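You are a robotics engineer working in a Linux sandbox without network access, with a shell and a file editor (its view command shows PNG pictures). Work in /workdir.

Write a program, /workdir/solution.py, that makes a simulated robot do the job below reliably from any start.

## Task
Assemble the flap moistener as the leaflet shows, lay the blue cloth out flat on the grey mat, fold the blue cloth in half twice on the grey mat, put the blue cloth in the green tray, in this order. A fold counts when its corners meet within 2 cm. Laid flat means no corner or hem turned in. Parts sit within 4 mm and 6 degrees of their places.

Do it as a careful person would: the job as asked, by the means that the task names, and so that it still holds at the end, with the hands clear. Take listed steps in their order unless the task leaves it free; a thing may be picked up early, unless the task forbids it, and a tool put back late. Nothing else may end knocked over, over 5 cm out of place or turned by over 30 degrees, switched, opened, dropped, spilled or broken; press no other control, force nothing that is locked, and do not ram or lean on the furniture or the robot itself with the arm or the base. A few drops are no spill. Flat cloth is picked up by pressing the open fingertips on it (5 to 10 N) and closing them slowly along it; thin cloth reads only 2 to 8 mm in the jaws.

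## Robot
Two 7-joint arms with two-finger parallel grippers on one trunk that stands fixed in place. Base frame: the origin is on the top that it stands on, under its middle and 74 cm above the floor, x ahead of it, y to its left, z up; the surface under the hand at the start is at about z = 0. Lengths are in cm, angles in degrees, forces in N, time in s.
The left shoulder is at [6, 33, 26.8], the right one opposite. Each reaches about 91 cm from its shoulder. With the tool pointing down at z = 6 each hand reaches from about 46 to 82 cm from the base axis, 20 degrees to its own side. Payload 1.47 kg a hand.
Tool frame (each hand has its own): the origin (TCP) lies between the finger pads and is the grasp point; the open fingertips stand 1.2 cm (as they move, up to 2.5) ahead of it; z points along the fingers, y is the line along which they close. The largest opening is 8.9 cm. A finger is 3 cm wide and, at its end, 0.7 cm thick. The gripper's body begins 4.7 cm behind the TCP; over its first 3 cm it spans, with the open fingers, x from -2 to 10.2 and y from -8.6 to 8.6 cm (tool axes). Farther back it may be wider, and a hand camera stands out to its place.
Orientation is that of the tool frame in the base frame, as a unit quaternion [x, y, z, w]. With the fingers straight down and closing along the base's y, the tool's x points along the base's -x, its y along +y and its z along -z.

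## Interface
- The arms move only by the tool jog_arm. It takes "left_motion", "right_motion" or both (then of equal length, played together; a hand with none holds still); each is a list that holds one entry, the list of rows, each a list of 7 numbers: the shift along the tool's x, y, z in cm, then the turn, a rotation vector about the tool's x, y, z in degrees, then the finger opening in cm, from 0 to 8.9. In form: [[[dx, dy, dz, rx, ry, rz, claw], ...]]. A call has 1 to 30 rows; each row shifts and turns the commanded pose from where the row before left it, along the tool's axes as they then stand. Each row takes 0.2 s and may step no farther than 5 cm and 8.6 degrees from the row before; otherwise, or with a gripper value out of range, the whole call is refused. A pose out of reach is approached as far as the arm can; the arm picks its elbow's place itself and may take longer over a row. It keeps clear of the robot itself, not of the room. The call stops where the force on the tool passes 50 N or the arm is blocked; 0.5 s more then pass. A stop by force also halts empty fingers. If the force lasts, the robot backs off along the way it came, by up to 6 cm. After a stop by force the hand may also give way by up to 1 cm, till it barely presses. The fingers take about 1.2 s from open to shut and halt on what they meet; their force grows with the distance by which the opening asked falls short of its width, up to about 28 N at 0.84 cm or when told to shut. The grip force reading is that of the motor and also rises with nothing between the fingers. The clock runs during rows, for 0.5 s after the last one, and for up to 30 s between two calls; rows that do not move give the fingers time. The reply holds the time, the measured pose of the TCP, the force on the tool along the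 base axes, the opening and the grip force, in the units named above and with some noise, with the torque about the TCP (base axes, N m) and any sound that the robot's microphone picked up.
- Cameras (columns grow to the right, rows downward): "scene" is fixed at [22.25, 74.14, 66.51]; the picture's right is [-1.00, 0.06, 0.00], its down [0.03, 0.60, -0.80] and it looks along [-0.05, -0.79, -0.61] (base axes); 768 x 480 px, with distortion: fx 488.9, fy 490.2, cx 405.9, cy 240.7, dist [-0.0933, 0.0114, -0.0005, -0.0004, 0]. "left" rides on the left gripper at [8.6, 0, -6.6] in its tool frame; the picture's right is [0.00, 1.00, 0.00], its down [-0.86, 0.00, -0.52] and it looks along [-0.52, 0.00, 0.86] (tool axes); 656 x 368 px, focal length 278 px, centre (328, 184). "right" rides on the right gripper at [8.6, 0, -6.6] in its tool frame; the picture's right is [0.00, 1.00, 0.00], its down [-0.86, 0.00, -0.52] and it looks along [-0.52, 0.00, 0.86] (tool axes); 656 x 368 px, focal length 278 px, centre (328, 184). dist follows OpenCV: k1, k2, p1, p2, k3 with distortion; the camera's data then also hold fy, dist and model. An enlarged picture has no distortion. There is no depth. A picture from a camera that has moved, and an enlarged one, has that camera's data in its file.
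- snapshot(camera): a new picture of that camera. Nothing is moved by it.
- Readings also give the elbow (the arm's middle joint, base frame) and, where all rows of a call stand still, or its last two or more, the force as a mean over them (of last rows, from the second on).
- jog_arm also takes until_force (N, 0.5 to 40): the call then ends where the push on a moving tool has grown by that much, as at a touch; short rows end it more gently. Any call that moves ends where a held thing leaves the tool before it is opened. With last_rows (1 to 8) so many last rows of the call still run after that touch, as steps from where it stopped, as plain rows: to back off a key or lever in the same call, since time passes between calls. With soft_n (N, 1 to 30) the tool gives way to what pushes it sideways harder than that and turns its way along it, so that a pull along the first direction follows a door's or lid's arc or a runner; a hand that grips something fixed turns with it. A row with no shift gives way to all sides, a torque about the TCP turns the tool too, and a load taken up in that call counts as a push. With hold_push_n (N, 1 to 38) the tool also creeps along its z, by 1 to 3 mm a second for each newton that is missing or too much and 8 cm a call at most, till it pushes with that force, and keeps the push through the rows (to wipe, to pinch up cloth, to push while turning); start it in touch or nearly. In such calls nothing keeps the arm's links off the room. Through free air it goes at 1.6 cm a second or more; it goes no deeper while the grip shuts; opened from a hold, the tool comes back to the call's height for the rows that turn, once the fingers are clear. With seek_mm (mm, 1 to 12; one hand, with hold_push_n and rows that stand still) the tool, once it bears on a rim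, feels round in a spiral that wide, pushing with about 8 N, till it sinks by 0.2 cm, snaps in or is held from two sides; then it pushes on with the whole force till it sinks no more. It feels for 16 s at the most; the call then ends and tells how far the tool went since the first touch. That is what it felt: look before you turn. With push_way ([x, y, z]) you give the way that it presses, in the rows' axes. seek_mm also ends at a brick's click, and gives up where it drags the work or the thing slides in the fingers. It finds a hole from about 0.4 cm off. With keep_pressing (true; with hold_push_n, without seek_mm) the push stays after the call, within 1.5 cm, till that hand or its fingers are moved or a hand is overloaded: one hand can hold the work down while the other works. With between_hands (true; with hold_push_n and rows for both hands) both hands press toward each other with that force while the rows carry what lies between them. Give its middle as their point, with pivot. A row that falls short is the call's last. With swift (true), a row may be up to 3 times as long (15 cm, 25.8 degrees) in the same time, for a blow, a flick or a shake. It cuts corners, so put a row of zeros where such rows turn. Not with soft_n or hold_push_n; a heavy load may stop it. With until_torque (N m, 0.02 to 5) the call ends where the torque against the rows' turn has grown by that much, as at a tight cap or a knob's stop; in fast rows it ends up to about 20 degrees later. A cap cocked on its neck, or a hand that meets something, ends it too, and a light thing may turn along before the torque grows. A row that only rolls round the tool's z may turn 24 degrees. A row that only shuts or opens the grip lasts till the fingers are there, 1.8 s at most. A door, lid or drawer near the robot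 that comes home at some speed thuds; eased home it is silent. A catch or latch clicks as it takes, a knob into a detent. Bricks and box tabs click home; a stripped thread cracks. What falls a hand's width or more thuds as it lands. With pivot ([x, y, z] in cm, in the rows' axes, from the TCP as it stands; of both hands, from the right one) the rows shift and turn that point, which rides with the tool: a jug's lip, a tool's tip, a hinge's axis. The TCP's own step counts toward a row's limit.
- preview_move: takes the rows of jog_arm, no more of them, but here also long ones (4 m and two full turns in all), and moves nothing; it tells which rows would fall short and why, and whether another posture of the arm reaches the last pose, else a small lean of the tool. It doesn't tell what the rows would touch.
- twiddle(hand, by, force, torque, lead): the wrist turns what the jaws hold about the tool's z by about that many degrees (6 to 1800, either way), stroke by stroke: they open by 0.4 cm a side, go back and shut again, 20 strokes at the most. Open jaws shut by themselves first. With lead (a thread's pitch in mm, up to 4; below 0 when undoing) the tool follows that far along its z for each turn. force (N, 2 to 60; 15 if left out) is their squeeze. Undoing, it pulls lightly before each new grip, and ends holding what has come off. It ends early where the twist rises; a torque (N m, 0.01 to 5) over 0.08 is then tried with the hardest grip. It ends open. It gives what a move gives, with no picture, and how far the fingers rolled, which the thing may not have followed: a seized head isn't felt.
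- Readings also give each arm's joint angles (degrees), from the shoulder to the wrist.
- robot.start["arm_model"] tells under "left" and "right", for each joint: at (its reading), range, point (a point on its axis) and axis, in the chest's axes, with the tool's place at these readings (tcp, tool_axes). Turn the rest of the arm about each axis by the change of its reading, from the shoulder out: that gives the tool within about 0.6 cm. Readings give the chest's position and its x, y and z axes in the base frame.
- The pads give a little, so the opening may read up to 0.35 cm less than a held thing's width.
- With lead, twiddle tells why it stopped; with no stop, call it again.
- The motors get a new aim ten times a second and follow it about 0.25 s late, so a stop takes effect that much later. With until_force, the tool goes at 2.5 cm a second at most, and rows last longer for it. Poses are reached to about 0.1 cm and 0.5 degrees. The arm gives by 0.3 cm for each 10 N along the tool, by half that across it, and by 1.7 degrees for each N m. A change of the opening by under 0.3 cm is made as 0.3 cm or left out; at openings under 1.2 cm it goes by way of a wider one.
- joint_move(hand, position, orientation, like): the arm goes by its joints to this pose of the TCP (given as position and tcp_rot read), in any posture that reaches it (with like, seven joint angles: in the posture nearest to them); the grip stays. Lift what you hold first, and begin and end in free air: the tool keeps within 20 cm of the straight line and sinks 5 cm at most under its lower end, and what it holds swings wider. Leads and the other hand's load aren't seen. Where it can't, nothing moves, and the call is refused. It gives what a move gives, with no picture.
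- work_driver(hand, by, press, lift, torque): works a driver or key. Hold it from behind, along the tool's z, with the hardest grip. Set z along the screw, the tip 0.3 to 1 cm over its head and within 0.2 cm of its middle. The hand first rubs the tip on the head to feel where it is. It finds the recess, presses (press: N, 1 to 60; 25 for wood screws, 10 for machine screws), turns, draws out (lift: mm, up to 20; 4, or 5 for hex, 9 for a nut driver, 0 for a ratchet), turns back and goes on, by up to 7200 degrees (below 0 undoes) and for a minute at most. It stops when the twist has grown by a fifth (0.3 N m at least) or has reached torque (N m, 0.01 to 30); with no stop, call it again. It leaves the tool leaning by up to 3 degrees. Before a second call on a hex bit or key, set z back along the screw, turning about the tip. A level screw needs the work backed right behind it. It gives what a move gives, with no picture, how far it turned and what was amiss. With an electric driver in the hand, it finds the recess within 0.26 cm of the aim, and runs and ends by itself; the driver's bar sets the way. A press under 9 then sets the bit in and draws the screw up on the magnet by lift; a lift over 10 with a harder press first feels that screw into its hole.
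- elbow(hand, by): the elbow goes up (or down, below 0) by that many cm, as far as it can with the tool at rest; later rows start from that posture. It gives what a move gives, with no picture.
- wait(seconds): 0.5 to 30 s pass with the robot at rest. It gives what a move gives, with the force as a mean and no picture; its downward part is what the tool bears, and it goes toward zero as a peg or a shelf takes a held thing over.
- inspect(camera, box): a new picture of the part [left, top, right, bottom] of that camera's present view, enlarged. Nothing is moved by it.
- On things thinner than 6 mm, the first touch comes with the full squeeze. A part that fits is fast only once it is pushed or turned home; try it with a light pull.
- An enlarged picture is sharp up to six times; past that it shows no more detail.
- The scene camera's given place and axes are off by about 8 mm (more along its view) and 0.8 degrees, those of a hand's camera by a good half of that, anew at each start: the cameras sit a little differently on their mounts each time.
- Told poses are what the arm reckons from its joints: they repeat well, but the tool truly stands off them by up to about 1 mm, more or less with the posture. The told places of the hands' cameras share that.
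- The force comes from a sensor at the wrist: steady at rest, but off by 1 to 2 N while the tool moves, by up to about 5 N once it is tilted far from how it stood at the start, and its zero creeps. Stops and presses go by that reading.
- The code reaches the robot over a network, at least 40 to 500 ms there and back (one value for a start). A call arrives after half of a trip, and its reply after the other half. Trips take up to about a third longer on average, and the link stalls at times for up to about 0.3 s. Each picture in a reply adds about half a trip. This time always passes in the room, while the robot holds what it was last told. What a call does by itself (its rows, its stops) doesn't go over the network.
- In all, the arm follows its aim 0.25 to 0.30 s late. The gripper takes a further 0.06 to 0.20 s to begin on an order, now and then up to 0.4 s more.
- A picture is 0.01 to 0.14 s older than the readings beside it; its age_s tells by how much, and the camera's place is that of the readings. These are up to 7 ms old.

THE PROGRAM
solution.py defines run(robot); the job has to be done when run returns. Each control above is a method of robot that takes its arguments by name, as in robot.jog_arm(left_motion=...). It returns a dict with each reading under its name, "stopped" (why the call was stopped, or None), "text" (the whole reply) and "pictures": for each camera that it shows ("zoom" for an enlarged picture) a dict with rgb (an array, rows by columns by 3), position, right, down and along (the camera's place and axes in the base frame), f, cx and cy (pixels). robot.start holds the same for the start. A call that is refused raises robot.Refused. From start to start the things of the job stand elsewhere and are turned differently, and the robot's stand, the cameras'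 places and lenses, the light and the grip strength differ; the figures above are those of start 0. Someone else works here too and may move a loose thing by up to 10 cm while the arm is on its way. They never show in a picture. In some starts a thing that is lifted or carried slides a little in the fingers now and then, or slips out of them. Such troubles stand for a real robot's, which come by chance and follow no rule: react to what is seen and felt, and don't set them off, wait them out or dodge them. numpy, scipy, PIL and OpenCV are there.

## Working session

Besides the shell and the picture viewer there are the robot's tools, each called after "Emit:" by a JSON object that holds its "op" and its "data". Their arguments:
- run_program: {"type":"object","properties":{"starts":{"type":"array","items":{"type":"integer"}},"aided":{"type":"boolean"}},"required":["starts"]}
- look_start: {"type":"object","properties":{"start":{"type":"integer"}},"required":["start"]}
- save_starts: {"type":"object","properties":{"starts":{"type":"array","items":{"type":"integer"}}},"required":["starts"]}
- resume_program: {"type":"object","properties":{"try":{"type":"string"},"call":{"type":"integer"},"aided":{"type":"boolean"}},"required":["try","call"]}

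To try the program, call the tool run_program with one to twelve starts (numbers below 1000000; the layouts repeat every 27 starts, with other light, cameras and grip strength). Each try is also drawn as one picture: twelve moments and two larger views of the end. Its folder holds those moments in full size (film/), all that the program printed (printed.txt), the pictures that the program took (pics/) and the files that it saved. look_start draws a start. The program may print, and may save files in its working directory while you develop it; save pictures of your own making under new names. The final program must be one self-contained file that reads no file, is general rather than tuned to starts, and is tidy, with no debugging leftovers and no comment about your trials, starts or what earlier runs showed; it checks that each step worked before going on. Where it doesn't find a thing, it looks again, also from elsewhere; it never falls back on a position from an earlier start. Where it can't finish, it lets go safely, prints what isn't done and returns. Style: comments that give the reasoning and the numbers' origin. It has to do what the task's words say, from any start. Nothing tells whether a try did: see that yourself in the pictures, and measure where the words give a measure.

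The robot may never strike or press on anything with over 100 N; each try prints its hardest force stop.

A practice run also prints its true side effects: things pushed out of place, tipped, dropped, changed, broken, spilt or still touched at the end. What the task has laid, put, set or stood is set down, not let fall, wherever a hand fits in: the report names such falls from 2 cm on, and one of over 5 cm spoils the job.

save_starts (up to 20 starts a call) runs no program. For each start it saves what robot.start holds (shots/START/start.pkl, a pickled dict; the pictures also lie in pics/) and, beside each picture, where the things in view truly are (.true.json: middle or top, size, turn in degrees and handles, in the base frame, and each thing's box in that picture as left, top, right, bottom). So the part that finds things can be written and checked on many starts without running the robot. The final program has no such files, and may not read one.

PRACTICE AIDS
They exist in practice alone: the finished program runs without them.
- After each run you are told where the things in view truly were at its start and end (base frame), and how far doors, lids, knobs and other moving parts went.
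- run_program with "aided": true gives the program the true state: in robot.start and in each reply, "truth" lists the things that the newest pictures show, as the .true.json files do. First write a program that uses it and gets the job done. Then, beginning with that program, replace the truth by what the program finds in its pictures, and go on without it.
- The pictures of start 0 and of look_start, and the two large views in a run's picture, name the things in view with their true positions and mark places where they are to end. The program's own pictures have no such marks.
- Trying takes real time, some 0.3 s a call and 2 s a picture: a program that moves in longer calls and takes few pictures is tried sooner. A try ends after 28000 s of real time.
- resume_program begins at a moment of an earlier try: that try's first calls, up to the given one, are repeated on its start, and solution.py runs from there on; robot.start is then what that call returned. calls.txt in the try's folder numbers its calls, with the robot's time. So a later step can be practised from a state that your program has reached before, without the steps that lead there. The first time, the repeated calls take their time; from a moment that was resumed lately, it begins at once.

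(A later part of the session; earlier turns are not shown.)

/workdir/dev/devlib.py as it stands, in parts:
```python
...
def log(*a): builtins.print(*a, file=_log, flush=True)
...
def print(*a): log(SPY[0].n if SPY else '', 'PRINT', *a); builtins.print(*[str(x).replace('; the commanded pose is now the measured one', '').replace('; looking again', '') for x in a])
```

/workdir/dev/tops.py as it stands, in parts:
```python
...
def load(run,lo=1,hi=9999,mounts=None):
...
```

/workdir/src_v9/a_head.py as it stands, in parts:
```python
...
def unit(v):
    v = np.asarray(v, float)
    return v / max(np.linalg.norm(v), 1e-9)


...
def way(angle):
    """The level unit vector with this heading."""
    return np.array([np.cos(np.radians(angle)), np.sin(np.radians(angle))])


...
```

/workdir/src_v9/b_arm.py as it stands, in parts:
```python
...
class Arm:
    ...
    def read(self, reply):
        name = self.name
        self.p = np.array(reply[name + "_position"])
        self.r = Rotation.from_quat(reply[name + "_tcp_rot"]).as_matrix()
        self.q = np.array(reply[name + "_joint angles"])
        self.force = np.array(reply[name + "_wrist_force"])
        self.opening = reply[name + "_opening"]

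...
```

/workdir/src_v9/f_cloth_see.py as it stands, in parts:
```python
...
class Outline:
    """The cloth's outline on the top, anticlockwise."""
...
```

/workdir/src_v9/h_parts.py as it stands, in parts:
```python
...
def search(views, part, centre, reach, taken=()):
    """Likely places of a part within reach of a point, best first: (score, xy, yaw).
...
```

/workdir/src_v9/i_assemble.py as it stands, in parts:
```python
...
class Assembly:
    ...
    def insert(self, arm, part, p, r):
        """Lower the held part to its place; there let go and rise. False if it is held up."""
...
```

```bash
cd /workdir; for f in dev/exp*.py; do echo -n "$f: "; head -1 $f | cut -c1-110; done
```

```text
dev/exp1.py: def pinch(rig, arm, xy, side, o=4.0, f=7, skip=()):
dev/exp10.py: def run(robot):
dev/exp11.py: def run(robot):
dev/exp12.py: def run(robot):
dev/exp13.py: def run(robot):
dev/exp14.py: def corners(robot, arm):
dev/exp15.py: def zoom(robot, p, half=8, tag=''):
dev/exp16.py: def report(job, tag, c, d):
dev/exp17.py: def corners(tag, goals=None):
dev/exp18.py: def K(): return np.array(SPY[0].T['blue cloth']['own_corners'])
dev/exp19.py: PEEKS = []
dev/exp2.py: def start_up(rig):
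dev/exp20.py: def run(robot):
dev/exp21.py: def run(robot):
dev/exp22.py: def spin(job, xy, side, by, shift=(0, 0)):
dev/exp23.py: def probe(job, arm, path, tag):
dev/exp24.py: def run(robot):
dev/exp25.py: def closeups(job, c, tag):
dev/exp26.py: def run(robot):
dev/exp27.py: def to_tray(job, outline, V):
dev/exp28.py: def tug(job, tip, inward, travel, narrow=3.5, push=5, lean=0.0, inner=0.0):
dev/exp29.py: class Ridge(Grip):
dev/exp29all.py: def to_tray(job, outline, V):
dev/exp3.py: def hang(rig, robot, xy, axis, S, arm):
dev/exp30.py: V = {}
dev/exp31.py: V = {}
dev/exp4.py: def spread_plan(rig, P, Q, ends, H=30, width=30):
dev/exp5.py: def tips(arm): return arm.p + arm.r[:, 2] * tip_lead(arm.opening)
dev/exp5lib.py: def tips(arm): return arm.p + arm.r[:, 2] * tip_lead(arm.opening)
dev/exp6.py: def tipzoom(robot, arm, tag):
dev/exp7.py: def run(robot):
dev/exp7lib.py: OPEN = 2.6
dev/exp8.py: def survey_pose(arm, pitch, spin):
dev/exp9.py: def run(robot):
dev/expcommon.py: def start_up(rig):
```

```bash
cd /workdir/dev; cat > quarters.py <<'EOF'
import sys, pickle, glob, re, numpy as np
sys.path.insert(0,'/workdir/dev')
import types
src=''.join(open(f).read() for f in sorted(glob.glob('/workdir/src/[a-y]_*.py')))
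exec(src)
np.set_printoptions(precision=1, suppress=True, linewidth=200)
for run in sorted(glob.glob('/workdir/runs/%s_start*'%sys.argv[1])):
    try: L=open(run+'/log.txt').read().split('\n')
    except: continue
    info={}
    n=None
    for l in L:
        m=re.match(r'(\d+) look area',l)
        if m: n=int(m[1])
        m=re.search(r'## folds (\d) carried (\d) ways \[(.*?)\]',l)
        if m: info[n]=(int(m[1]),int(m[2]),[int(x) for x in m[3].split(',')])
    f=open(run+'/outs.pkl','rb')
    while True:
        try: o=pickle.load(f)
        except EOFError: break
        if o['n'] in info and info[o['n']][0]==2 and o['truth']:
            out=Outline(o['loop']) if 0 else None
            k=np.array(o['truth']['own_corners']); ways=[way(h) for h in info[o['n']][2]]
            loop=o['loop']; rect=cv2.minAreaRect(loop.astype(np.float32)); q=cv2.boxPoints(rect)
            ns=[unit(q[1]-q[0]),unit(q[2]-q[1])]; ns+= [-x for x in ns]
            w=[max(ns,key=lambda v:v@x) for x in ways]
            lo=[np.percentile(loop@x,8) for x in w]
            P=np.c_[k[:,:2]@w[0]-lo[0]-14.2,k[:,:2]@w[1]-lo[1]-14.2,k[:,2]]
            X=cdist(k[:,:2],k[:,:2]).max()
            print(run[-8:],o['n'],'c%d'%info[o['n']][1],'xy %.1f'%X,' '.join('%d:%s'%(j,P[j]) for j in range(4)))
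EOF
python3 quarters.py 074
```

```text
_start12 363 c0 xy 5.4 0:[-2.1 -1.4  2. ] 1:[-0.3  0.1  0.9] 2:[ 0.4 -0.   0.8] 3:[-4.8 -1.4  0.4]
_start12 372 c0 xy 5.2 0:[-1.5 -0.8  0.9] 1:[0.6 0.4 0.6] 2:[0.9 0.1 0.5] 3:[-4.2 -0.9  0.1]
_start12 516 c0 xy 4.0 0:[-0.8 -0.1  1. ] 1:[-0.2 -0.8  1.2] 2:[-0.3  0.5  0.1] 3:[-3.  -2.5  1.6]
_start12 530 c1 xy 15.4 0:[-9.3  6.   2. ] 1:[-11.2   6.3   0.9] 2:[3.2 1.2 0.5] 3:[ 0.8 -3.3  1.6]
_start17 224 c0 xy 4.3 0:[-0.5 -0.4  0.1] 1:[-0.4 -0.8  1.2] 2:[-1.2 -0.8  3. ] 3:[-3.8 -3.1  1.6]
_start17 233 c0 xy 2.1 0:[-0.5 -0.1  0.1] 1:[-0.1 -0.2  0.1] 2:[0.  0.2 1.5] 3:[-1.6 -1.   2.4]
_start17 247 c1 xy 2.5 0:[-0.3 -0.2  0.5] 1:[-0.2 -0.1  1.2] 2:[-0.3 -0.2  2.3] 3:[-0.4 -2.6  2.8]
_start17 254 c1 xy 2.5 0:[-0.4 -0.2  0.5] 1:[-0.2  0.1  0.6] 2:[0.3 0.2 1.6] 3:[ 1.3 -1.8  2.5]
_start17 432 c0 xy 2.5 0:[-0.2 -0.2  0.9] 1:[-0.5 -0.3  0.1] 2:[-2.6 -0.8  2.3] 3:[-1.5 -2.   2.1]
_start17 441 c0 xy 0.9 0:[-0.1  0.2  0.5] 1:[-0.4 -0.1  0.1] 2:[-0.9  0.3  1.8] 3:[-0.3 -0.4  2.2]
_start17 455 c1 xy 1.8 0:[-0.4 -0.3  1.1] 1:[-0.3 -0.3  0.5] 2:[-0.  -0.7  3.3] 3:[-1.1 -1.9  1.5]
_start17 462 c1 xy 1.8 0:[-0.4 -0.1  0.8] 1:[-0.3 -0.3  0.5] 2:[ 0.4 -0.2  2.4] 3:[-0.9 -1.4  1.1]
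_start17 475 c1 xy 1.9 0:[-0.4 -0.1  0.8] 1:[-0.3 -0.2  0.5] 2:[ 0.4 -0.2  2.4] 3:[-1.  -1.4  1.1]
_start17 488 c1 xy 1.9 0:[-0.3 -0.1  1.7] 1:[-1.4 -1.1  1.4] 2:[-0.1 -1.   3.8] 3:[-1.4 -1.7  2. ]
_start17 495 c1 xy 1.9 0:[-0.3 -0.   1. ] 1:[-1.5 -1.1  0.8] 2:[ 0.2 -0.3  2.7] 3:[-1.2 -1.4  1.4]
_start22 333 c0 xy 3.8 0:[-1.  -0.9  1.7] 1:[ 0.  -0.3  0.1] 2:[-0.4 -0.2  0.1] 3:[-2.9 -2.8  1.5]
_start22 341 c0 xy 1.6 0:[-0.6 -0.4  1.2] 1:[ 0.1 -0.5  0.1] 2:[-0.4 -0.3  0.1] 3:[-1.3 -1.3  1.5]
_start22 356 c1 xy 11.9 0:[-6.   5.5  2.7] 1:[-7.7  1.6  0.1] 2:[ 0.1 -0.7  0.5] 3:[ 0.4 -4.6  2.5]
_start24 256 c0 xy 2.2 0:[ 0.  -1.1  0.7] 1:[-0.1 -0.9  0.1] 2:[-2.1 -0.7  1.9] 3:[-0.9 -0.3  2.2]
_start24 265 c0 xy 1.9 0:[ 0.1 -1.   0.3] 1:[ 0.1 -0.8  0.1] 2:[-1.5  0.1  1.5] 3:[-0.2  0.6  1. ]
_start24 279 c1 xy 1.8 0:[-0.1 -0.5  0.9] 1:[-0.1 -0.5  0.5] 2:[ 0.1 -1.7  1.6] 3:[-0.7 -0.2  2.1]
_start24 286 c1 xy 1.9 0:[-0.1 -0.4  0.8] 1:[-0.1 -0.4  0.5] 2:[ 0.1 -1.6  1.5] 3:[-0.4  0.2  1.7]
_start25 658 c0 xy 4.4 0:[-2.6  0.2  1.9] 1:[-4.3 -2.   1.6] 2:[-0.2 -0.5  0.1] 3:[-0.7 -2.1  2.2]
_start25 666 c0 xy 3.2 0:[-2.1  0.7  1.8] 1:[-3.  -1.3  0.9] 2:[ 0.  -0.3  0.1] 3:[ 0.  -1.6  2. ]
_start25 979 c0 xy 3.8 0:[-0.9 -0.9  0.7] 1:[-3.5 -3.6  0.1] 2:[-2.1 -1.6  2.4] 3:[-2.  -0.5  1.7]
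_start25 986 c0 xy 4.1 0:[-0.4 -1.   0.1] 1:[-2.6 -3.6  0.1] 2:[-1.3 -0.8  0.8] 3:[-0.6 -0.1  1.8]
_start26 268 c0 xy 2.6 0:[-0.5 -0.3  1.2] 1:[ 0.3 -0.2  0.1] 2:[-0.2 -0.3  0.1] 3:[-2.  -1.4  2. ]
_start26 278 c0 xy 1.4 0:[-0.3 -0.2  1. ] 1:[ 0.4 -0.3  0.1] 2:[-0.2 -0.4  0.1] 3:[-1.  -0.8  1.9]
_start26 292 c1 xy 2.8 0:[ 0.1 -1.5  1.2] 1:[-0.1  0.7  0.5] 2:[-0.3  0.3  0.5] 3:[-0.6 -2.1  2.1]
_start26 299 c1 xy 2.4 0:[ 0.1 -1.3  1.1] 1:[-0.2  0.8  0.5] 2:[-0.3  0.4  0.5] 3:[-0.4 -1.6  2. ]
_start26 436 c0 xy 5.5 0:[ 1.1 -3.9  0.6] 1:[-1.   1.1  0.5] 2:[-1.9 -0.1  1.8] 3:[ 1.  -3.6  0.5]
_start26 625 c0 xy 3.3 0:[-0.4  0.4  0.5] 1:[-0.3 -0.5  1.4] 2:[-0.9 -0.1  1.9] 3:[-2.1 -2.5  1.7]
_start26 634 c0 xy 2.2 0:[-0.2  0.2  0.4] 1:[ 0.  -0.5  1. ] 2:[-0.4  0.3  1.3] 3:[-1.2 -1.8  1.1]
_start26 648 c1 xy 3.0 0:[-0.1  0.5  0.9] 1:[-0.2 -0.7  1.4] 2:[-0.3 -0.3  1.7] 3:[-1.1 -2.3  1.3]
_start26 655 c1 xy 2.2 0:[-0.1  0.5  0.9] 1:[-0.2 -0.7  1.4] 2:[-0.3 -0.2  1.7] 3:[-0.5 -1.7  1.9]
4_start9 291 c0 xy 3.6 0:[-2.7 -0.5  0.7] 1:[ 0.3 -0.9  0.1] 2:[ 0.5 -0.9  0.4] 3:[-2.9 -1.9  1.4]
4_start9 300 c0 xy 3.1 0:[-2.3  0.4  0.7] 1:[ 0.3 -0.6  0.1] 2:[ 0.6 -0.6  0.3] 3:[-0.9  0.3  1.8]
4_start9 314 c1 xy 2.2 0:[-0.7 -0.1  1.6] 1:[-0.3 -0.4  0.5] 2:[-0.  -0.4  0.6] 3:[-1.8 -1.6  1.4]
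4_start9 321 c1 xy 1.9 0:[-0.4  0.   1.2] 1:[-0.3 -0.5  0.5] 2:[-0.  -0.3  0.7] 3:[-1.6 -1.4  1.2]
```

```bash
cd /workdir/dev; cat mkstate.py go.sh res.sh; cut -c1-200 state.py | grep -v "^[A-Z_]* = .*b64" | head -30; cat exp29.py | head -60; cat crop.py seq.py; sed -n '200,206p' ../runs/074_start17/calls.txt
```

```text
# mkstate.py RUN... : embed what a resumed run needs (arm model, mounts, mat, obstacles) in dev/state.py
import sys,os,pickle,base64,json,glob,numpy as np
D=[]
for name in sys.argv[1:]:
    run='/workdir/runs/'+name; s=int(run.split('start')[1])
    st=pickle.load(open(f'/workdir/shots/{s if s<29 else s%27}/start.pkl','rb'))
    extra={k:st[k] for k in ('arm_model','chest position')}
    extra['pictures']={h:dict(f=st['pictures'][h]['f'],rgb=np.zeros((368,656,0),np.uint8)) for h in('left','right')}
    T={}
    for f in glob.glob(f'/workdir/shots/{s if s<29 else s%27}/**/*.true.json',recursive=True):
        d=json.load(open(f)); d=d if isinstance(d,list) else d.get('things',d)
        for x in d: T.setdefault(x['name'],{}).update(x)
    room=pickle.load(open(run+'/room.pkl','rb')) if os.path.exists(run+'/room.pkl') else None
    D.append(dict(start=s,extra=extra,mounts=pickle.load(open(run+'/mounts.pkl','rb')),mat=pickle.load(open(run+'/mat.pkl','rb'))[0],T=T,room=room,scene=st['pictures']['scene']['position']))
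open('state.py','w').write('import base64\nSTATES = pickle.loads(base64.b64decode(%r))\nSTATE = {}\n'%base64.b64encode(pickle.dumps(D))+'''
def resumed(robot):
    robot = Spy(robot); now = robot.wait(seconds=0.5); eye = robot.snapshot(camera='scene')['pictures']['scene']['position']
    STATE.update(min(STATES, key=lambda s: dist(s['scene'], eye)))
    robot.start = {**now, **STATE['extra']}; rig = Rig(robot)
    for h, a in rig.arms.items(): a.mount[:] = STATE['mounts'][h]; a.claw = 0 if a.opening < 1.2 else min(a.opening, 8.9)
    pickle.dump(STATE['mounts'], open('mounts.pkl', 'wb')); pickle.dump((STATE['mat'], ''), open('mat.pkl', 'wb'))
    if STATE['room']:
        for n, (c, d) in STATE['room'].items(): o = globals()[c].__new__(globals()[c]); o.__dict__.update(d); rig.obstacles[n] = o
    else: truth_obstacles(rig, STATE['T'])
    pickle.dump({n: (type(o).__name__, o.__dict__) for n, o in rig.obstacles.items()}, open('room.pkl', 'wb'))
    return robot, rig, STATE['mat']
''')
#!/bin/bash
# go.sh exp.py 'overrides'
cd /workdir; echo -e "$2" > /tmp/over.py; dev/build.sh dev/clothlog.py dev/state.py dev/fl.py dev/$1 /tmp/over.py dev/tail.py
#!/bin/bash
# res.sh n : logs and montage of the newest n runs
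cd /workdir/dev; R=$(ls ../runs | tail -$1)
for r in $R; do echo "== $r"; grep -v " look " ../runs/$r/log.txt | grep -v "## flat\|release" | grep -v "^  File\|^    \|^Trace\|^$" | cut -c1-230; done; H=${H:-17} python3 outs.py ${2:-6} ${3:-0.8} $R
import base64
STATE = {}

def resumed(robot):
    robot = Spy(robot); now = robot.wait(seconds=0.5); eye = robot.snapshot(camera='scene')['pictures']['scene']['position']
    STATE.update(min(STATES, key=lambda s: dist(s['scene'], eye)))
    robot.start = {**now, **STATE['extra']}; rig = Rig(robot)
    for h, a in rig.arms.items(): a.mount[:] = STATE['mounts'][h]; a.claw = 0 if a.opening < 1.2 else min(a.opening, 8.9)
    pickle.dump(STATE['mounts'], open('mounts.pkl', 'wb')); pickle.dump((STATE['mat'], ''), open('mat.pkl', 'wb'))
    if STATE['room']:
        for n, (c, d) in STATE['room'].items(): o = globals()[c].__new__(globals()[c]); o.__dict__.update(d); rig.obstacles[n] = o
    else: truth_obstacles(rig, STATE['T'])
    pickle.dump({n: (type(o).__name__, o.__dict__) for n, o in rig.obstacles.items()}, open('room.pkl', 'wb'))
    return robot, rig, STATE['mat']
class Ridge(Grip):
    def __init__(self, middle, across, opening):
        super().__init__(middle, across, (opening, opening / 2))
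    def closing(self, p, r, opening):
        return [(p + r[:, 2] * (tip_lead(opening) - tip_lead(gap)), r, gap) for gap in (opening, *np.linspace(opening, 0, int(3 * opening)), 0)]
def halve(job, outline, V):
    quad = outline.quad(); middle = quad.mean(axis=0); best = (-9, None)
    for k in range(4):
        ends = [(quad[k] + quad[k - 1]) / 2, (quad[k - 2] + quad[k - 3]) / 2]; along = unit(ends[0] - ends[1]); across = heading(along)
        if abs(wrap(across - V['across'])) > 45: continue
        marks = [ends[0] - along * V['inset'], ends[1] + along * V['inset']]; span = dist(*marks)
        grips = {arm: Ridge(m + left_of(along) * V.get('err', 0), left_of(along), V['open']) for arm, m in zip(job.arms, marks)}
        for cameras in itertools.product((0, 180), repeat=2):
            down = [dict(zip(job.arms, s)) for s in zip(*(g.spots(across + c) for g, c in zip(grips.values(), cameras)))]
            bed, toward = np.array(V['bed'][:2]), way(V['bed'][2]); hang = 13.0; end = bed + toward * (7.1 - 1.0); ac = min((V['bed'][2] + 90, V['bed'][2] - 90), key=lambda a: abs(wrap(a - across))); ac = across + wrap(ac - across)
            st = down + [job.abreast(middle, across, span - 0.3, z, cameras) for z in (8, hang + 5)]
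            st += [job.abreast(end - toward * back, ac, span - 0.3, z, cameras) for back, z in ((hang + V['run'], hang + 5), (hang + V['run'] - 0.5, hang + 1.5), (0.55 * hang + V['run'] / 2, 0.7 * hang), (2, 5), (0, 1.0))]
            score, poses = job.planner.plan(st, best[0])
            if poses is not None and score > best[0] and job.planner.passable(poses): best = (score, poses, grips, toward, bed)
    _, poses, grips, toward, bed = best; log('halve score', best[0])
    job.pinch(grips, poses, outline); job.lead(poses[2:4], 2.0); peek(job, 'hang', job.arms[0]); job.lead(poses[4:], 2.0); job.release(job.arms, poses[-3]); job.centre = bed; job.begin([-toward])
def look(job, tag):
    n = len(job.ways); o = job.look((34, 29.9, 22)[n], (0.2, 0.4, 0.7)[n]); q = o.quad(); job.ways = [max(normals_of(q), key=lambda normal: normal @ old) for old in job.ways]
    if n: report(tag + ' misfit %.1f' % job.misfit(o), n); keep(cv2.imdecode(SPY[0].pics[-1]['pic']['png'], 1)[..., ::-1], tag)
    return o
def run(robot):
    job = start_job(robot); log(V)
    if V.get('cure', 1):
        o, st = state(job, 'begin'); c, inward, cut, s, z, tip = st[1]; tug(job, c + inward * (3.6 - 6.2), inward, -2.5, 5.5, 4, 3, 2.5); tug(job, tip + inward * 0.2, inward, cut + 0.5); state(job, 'cured')
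    halve(job, look(job, 'flat'), V); o = look(job, 'half')
    if V.get('more'):
        score, *plan = job.plan_next(o.quad(), job.ways, -3); log('fold2', score); job.fold(o, *plan); o = look(job, 'quarter')
        to_tray(job, o, dict(hold='C2', p=(3.5, 2.5), layers=1, z=1.0, o=-0.3, run=3)); look(job, 'tray')
from tops import *
# crop.py cols scale run:n ... : ortho close-ups with raised contrast
rb=type('R',(),{})(); rb.start=pickle.load(open('/workdir/shots/1/start.pkl','rb')); rig=Rig(rb); ims=[];lab=[]; H=float(os.environ.get('H',11))
for a in sys.argv[3:]:
    run,ns=a.split(':'); run='/workdir/runs/'+run; M=pickle.load(open(run+'/mounts.pkl','rb')); T=None
    for d in pics(run):
        for t in d['truth'] or []:
            if t['name']=='blue cloth': T=t
        h=d['tag']
        if h in HANDS and str(d['n']) in ns.split(','):
            rig.take(d['read']); rig.arms[h].mount[:]=M[h]; v=View(d['pic'],rig.arms[h],[]); c=np.array(T['centre'][:2])
            if os.environ.get('RAW'): im=np.ascontiguousarray(v.rgb[...,::-1]); P=lambda k:v.project(np.array(k)).astype(int).tolist()
            else:
                ch=Chart(c,H,H/180); im=np.nan_to_num(np.dstack([ch.lay(v,np.float32(v.rgb[...,k]),0.8) for k in (2,1,0)])); P=lambda k:((v.on_level(v.project(np.array(k)),0.8)[:2]-c+H)/ch.step).astype(int).tolist()
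            g=v.rgb[navy(v)>0.8][:,::-1].mean(0); im=np.ascontiguousarray(np.clip((im-g)*2+140,0,255).astype(np.uint8))
            for i,k in enumerate(T['own_corners']): cv2.circle(im,P(k),3,(0,0,255),1); cv2.putText(im,str(i),(P(k)[0]+5,P(k)[1]),0,0.4,(0,255,255),1)
            ims.append(im); lab.append('%s %d'%(run.split('start')[1],d['n']))
mont(ims,int(sys.argv[1]),'/workdir/view/a.png',float(sys.argv[2]),lab)
from tops import *
# seq.py cols scale run [first last] : ortho views of the high looks at the cloth, with true corners
run='/workdir/runs/'+sys.argv[3]; n0=[int(l.split()[0]) for l in open(run+'/log.txt') if 'CLOTH BEGINS' in l]; lo=int(sys.argv[4]) if len(sys.argv)>4 else (n0+[0])[0]; hi=int(sys.argv[5]) if len(sys.argv)>5 else 9999
rb=type('R',(),{})(); rb.start=pickle.load(open('/workdir/shots/1/start.pkl','rb')); rig=Rig(rb); M=pickle.load(open(run+'/mounts.pkl','rb')); ims=[];lab=[]; T=None
H=float(os.environ.get('H',24))
for d in pics(run):
    for t in d['truth'] or []:
        if t['name']=='blue cloth': T=t
    h=d['tag']
    if h in HANDS and lo<=d['n']<=hi and d['pic']['position'][2]>25 and T:
        if lab and K==T['own_corners']: continue
        K=T['own_corners']; rig.take(d['read']); rig.arms[h].mount[:]=M[h]; v=View(d['pic'],rig.arms[h],[]); c=np.array(T['centre'][:2])
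        im,P=ortho(v,c,int(H),int(120/H)); im=(255*(im/255.)**0.7).astype(np.uint8)
        for i,k in enumerate(T['own_corners']): cv2.circle(im,P(k),4,(0,0,255),1); cv2.putText(im,str(i),(P(k)[0]+5,P(k)[1]),0,0.4,(0,255,255),1)
        ims.append(im); lab.append('%d %d,%d'%(d['n'],*c))
mont(ims,int(sys.argv[1]),'/workdir/view/a.png',float(sys.argv[2]),lab)
200 403.1 s jog_arm
201 404.9 s jog_arm
202 408.3 s jog_arm
203 410.6 s jog_arm
204 410.6 s inspect
205 417.8 s jog_arm
206 421.2 s jog_arm
```

```bash
cd /workdir; cat src/f_cloth_see.py; cat dev/t_room.py dev/t_y.py
```

```text
# ---------------------------------------------------------------------------------------------
# Seeing the cloth
# ---------------------------------------------------------------------------------------------

CLOTH_SIDE = 28.4        # the cloth is square; measured on it lying flat
OUTLINE_STEP = 0.2       # spacing of the points of an outline
CLOTH_BLUE = 0.8         # navy() reads about 1.4 on the cloth and under 0.3 on the mat and the top


def resample(loop, step):
    loop = np.vstack([loop, loop[:1]])
    along = np.r_[0, np.cumsum(np.linalg.norm(np.diff(loop, axis=0), axis=1))]
    marks = np.arange(0, along[-1] - step / 2, step)
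    return np.c_[np.interp(marks, along, loop[:, 0]), np.interp(marks, along, loop[:, 1])]


def area_of(loop):
    x, y = np.asarray(loop).T
    return float(x @ np.roll(y, -1) - y @ np.roll(x, -1)) / 2


def left_of(v):
    return np.stack([-v[..., 1], v[..., 0]], axis=-1)


def line_through(points):
    """(point, unit direction) of the line along these points, from the first toward the last."""
    vx, vy, x, y = cv2.fitLine(np.float32(points), cv2.DIST_L1, 0, 0.001, 0.001).ravel()
    along = np.array([vx, vy], float)
    return np.array([x, y], float), along * np.sign(along @ (points[-1] - points[0]))


def meeting(first, second):
    """Where two lines (point, direction) cross."""
    s = np.linalg.lstsq(np.c_[first[1], -second[1]], second[0] - first[0], rcond=None)[0]
    return first[0] + s[0] * first[1]


def bulge(points):
    """How far a run of points strays from the straight line between its ends."""
    return float(np.abs((points - points[0]) @ left_of(unit(points[-1] - points[0]))).max())


def depth_in(loop, xy):
    """How far a point lies inside a loop (below 0: outside)."""
    return cv2.pointPolygonTest(np.float32(loop), (float(xy[0]), float(xy[1])), True)


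class Corner:
    """A corner of an outline; `legs` are the lengths of straight outline ahead and behind.

    Where its tip is curled, `xy` is where its sides would meet and `cut` is how much is missing.
    """

    def __init__(self, loop, index):
        runs = [loop[(index + sense * np.arange(len(loop) // 2)) % len(loop)] for sense in (1, -1)]
        lines, self.xy = [line_through(run[3:17]) for run in runs], loop[index]
        for first, last, near in ((3, 17, 0.6), (22, 50, 4.5)):
            sides = [line_through(run[first:last]) for run in runs]
            if (max(bulge(run[first:last]) for run in runs) < 0.35
                    and dist(meeting(*sides), loop[index]) < near
                    and (first < 10 or (abs(sides[0][1] @ sides[1][1]) < 0.35
                                        and depth_in(loop, meeting(*sides)) < 0.3))):
                lines, self.xy = sides, meeting(*sides)
        self.index, self.ways = index, [line[1] for line in lines]
        self.cut = max(-depth_in(loop, self.xy), 0.0)
        self.inward = unit(self.ways[0] + self.ways[1])
        self.angle = float(np.degrees(np.arccos(np.clip(self.ways[0] @ self.ways[1], -1, 1))))
        self.legs = [OUTLINE_STEP * next((n for n in range(5, len(run), 3) if bulge(run[:n]) > 0.6),
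                                         len(run)) for run in runs]

    def oddness(self):
        """0 for a right angle, as one of the cloth's own corners makes; 1 when 40 degrees off."""
        return max(abs(self.angle - 90) - 8, 0) / 32


class Outline:
    """The cloth's outline on the top, anticlockwise."""

    def __init__(self, loop):
        self.loop = resample(loop if area_of(loop) > 0 else loop[::-1], OUTLINE_STEP)
        self.area, self.centre = area_of(self.loop), self.loop.mean(axis=0)
        ahead, behind = (np.roll(self.loop, k, axis=0) - self.loop for k in (-10, 10))
        angles = np.degrees(np.arctan2((left_of(ahead) * behind).sum(1), (ahead * behind).sum(1)))
        angles %= 360
        sharpest = ndimage.minimum_filter1d(angles, 17, mode="wrap")
        self.corners = []
        for index in np.flatnonzero((angles == sharpest) & (angles < 145)):
            corner = Corner(self.loop, index)
            if all(dist(corner.xy, other.xy) > 1 for other in self.corners):
                self.corners.append(corner)

    def run(self, first, last):
        """The points from one index on to another."""
        count = len(self.loop)
        return self.loop[(first + np.arange((last - first) % count + 1)) % count]

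    def depth(self, xy):
        return depth_in(self.loop, xy)

    def hems(self):
        """(doubt, corner, corner) for each stretch of the outline that may be a whole hem."""
        found = []
        for first, last in itertools.permutations(self.corners, 2):
            run = np.vstack([first.xy, self.run(first.index, last.index)[22:-22], last.xy])
            length = np.linalg.norm(np.diff(run, axis=0), axis=1).sum()
            if len(run) > 2 and 19 < dist(first.xy, last.xy) < CLOTH_SIDE + 2 and length < CLOTH_SIDE + 6:
                found.append((max(abs(length - CLOTH_SIDE) - 0.6, 0) / 4 + bulge(run) / 6
                              + (first.oddness() + last.oddness()) / 2
                              + (first.cut + last.cut) / 10, first, last))
        return sorted(found, key=lambda hem: hem[0])

    def ends(self):
        """The two points that lie farthest apart, as corners."""
        spans = np.linalg.norm(self.loop[:, None] - self.loop[None], axis=2)
        return [Corner(self.loop, index) for index in np.unravel_index(spans.argmax(), spans.shape)]

    def quad(self):
        """The four corners in which the lines along its four sides meet, anticlockwise."""
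        box = cv2.boxPoints(cv2.minAreaRect(np.float32(self.loop)))
        box = box if area_of(box) > 0 else box[::-1]
        ends = [int(np.argmin(np.linalg.norm(self.loop - corner, axis=1))) for corner in box]
        runs = [self.run(a, b) for a, b in zip(ends, np.roll(ends, -1))]
        if min(map(len, runs)) < 20:
            return np.array(box, float)
        lines = [line_through(run[len(run) // 10:-len(run) // 10]) for run in runs]
        return np.array([meeting(lines[k - 1], lines[k]) for k in range(4)])


def sides_of(quad):
    return np.linalg.norm(np.roll(quad, -1, axis=0) - quad, axis=1)


def rectangle_at(middle, along, length, width):
    """The corners of a rectangle, anticlockwise."""
    signs = np.array([(-1, -1), (1, -1), (1, 1), (-1, 1)])
    return middle + signs * (length / 2, width / 2) @ np.array([along, left_of(along)])


def cover_of(quad, count):
    """A grid of points over a rectangle, from edge to edge."""
    return np.linspace(np.linspace(quad[0], quad[1], count),
                       np.linspace(quad[3], quad[2], count), count).reshape(-1, 2)


def normals_of(quad):
    """The directions from a rectangle's middle to its four sides."""
    return [unit(quad[k] + quad[k - 1] - 2 * quad.mean(axis=0)) for k in range(4)]


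def trace_cloth(views, centre, reach, level):
    """(outline, whether all of it shows) of the largest blue patch round a point, or (None, False).

    Each place is taken from the first of the views that shows it.
    """
    chart = Chart(centre, reach, reach / 300)
    blue = chart.lay(views[0], navy(views[0]), level)
    for view in views[1:]:
        blue = np.where(np.isnan(blue), chart.lay(view, navy(view), level), blue)
    mask = cv2.morphologyEx(np.uint8(np.nan_to_num(blue) > CLOTH_BLUE), cv2.MORPH_OPEN,
                            np.ones((3, 3), np.uint8))
    contours = cv2.findContours(mask, cv2.RETR_EXTERNAL, cv2.CHAIN_APPROX_NONE)[0]
    contour = max(contours, key=cv2.contourArea, default=None)
    if contour is None or cv2.contourArea(contour) * chart.step ** 2 < 60:
        return None, False
    columns, rows = contour[:, 0].T
    unseen = ndimage.binary_dilation(np.isnan(blue), iterations=3, border_value=1)
    loop = ndimage.gaussian_filter1d(chart.xy[rows, columns], 1.5, axis=0, mode="wrap")
    return Outline(loop), not unseen[rows, columns].any()
# offline: a run's room, and the outline at one of its looks
from draw import *
from tops import pics
def room_of(run,n=None):
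    run='/workdir/runs/'+run; rb=type('R',(),{})(); rb.start=pickle.load(open('/workdir/shots/1/start.pkl','rb')); rig=Rig(rb)
    for k,(c,d) in pickle.load(open(run+'/room.pkl','rb')).items(): o=object.__new__(globals()[c]); o.__dict__=d; rig.obstacles[k]=o
    mat=pickle.load(open(run+'/mat.pkl','rb'))[0]; M=pickle.load(open(run+'/mounts.pkl','rb')); job=Folder(rig,mat,mat); out=None
    for d in pics(run) if n else ():
        if d['n']==n:
            rig.take(d['read']); h=d['tag']; rig.arms[h].mount[:]=M[h]; job.views=[job.masked(View(d['pic'],rig.arms[h],[]))]; out=trace_cloth(job.views,(28,0),72,0.2)[0]; out=trace_cloth(job.views,out.centre,36,0.2)[0]
    return rig,mat,job,out
def survey_views(run):
    run='/workdir/runs/'+run; rb=type('R',(),{})(); rb.start=pickle.load(open('/workdir/shots/1/start.pkl','rb')); rig=Rig(rb); M=pickle.load(open(run+'/mounts.pkl','rb')); vs=[]; T={}
    for d in pics(run):
        for t in d['truth'] or []: T.setdefault(t['name'],t)
        h=d['tag']
        if h in HANDS and d['pic']['position'][2]>44 and d['n']<42 and len(vs)==(d['n']-4)//3*2+(d['n']-4)%3-1:
            rig.take(d['read']); arm=rig.arms[h]; arm.mount[:]=M[h]; o=rig.other(arm)
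            vs.append(View(d['pic'],arm,np.vstack([MAST,arm.spheres(arm.q,arm.opening)[0][arm.link_of<=4],*o.spheres(o.q,o.opening)])))
    return vs,T
from t_room import *
import draw, time
G=Folder.grip_at.__globals__
for run in ('071_start13','071_start20','071_start3','071_start8','071_start4','071_start0'):
    out=[]
    for P in ((5.8,3.9),(7.0,5.2)):
        G['PAIR_PINCH']=P; rig,mat,job,_=room_of(run); t=time.time()
        s=job.site([way(0)],mat[:2]); sc=job.plan_next(s[0],s[1],-2.5)[0] if s else None
        out.append('%s %.2f off %.2f (%.0fs)'%(s[0].mean(0).round(),sc,job.off_mat(s[0]),time.time()-t) if s else 'none')
    print(run,*out,sep=' | ',flush=True)
```

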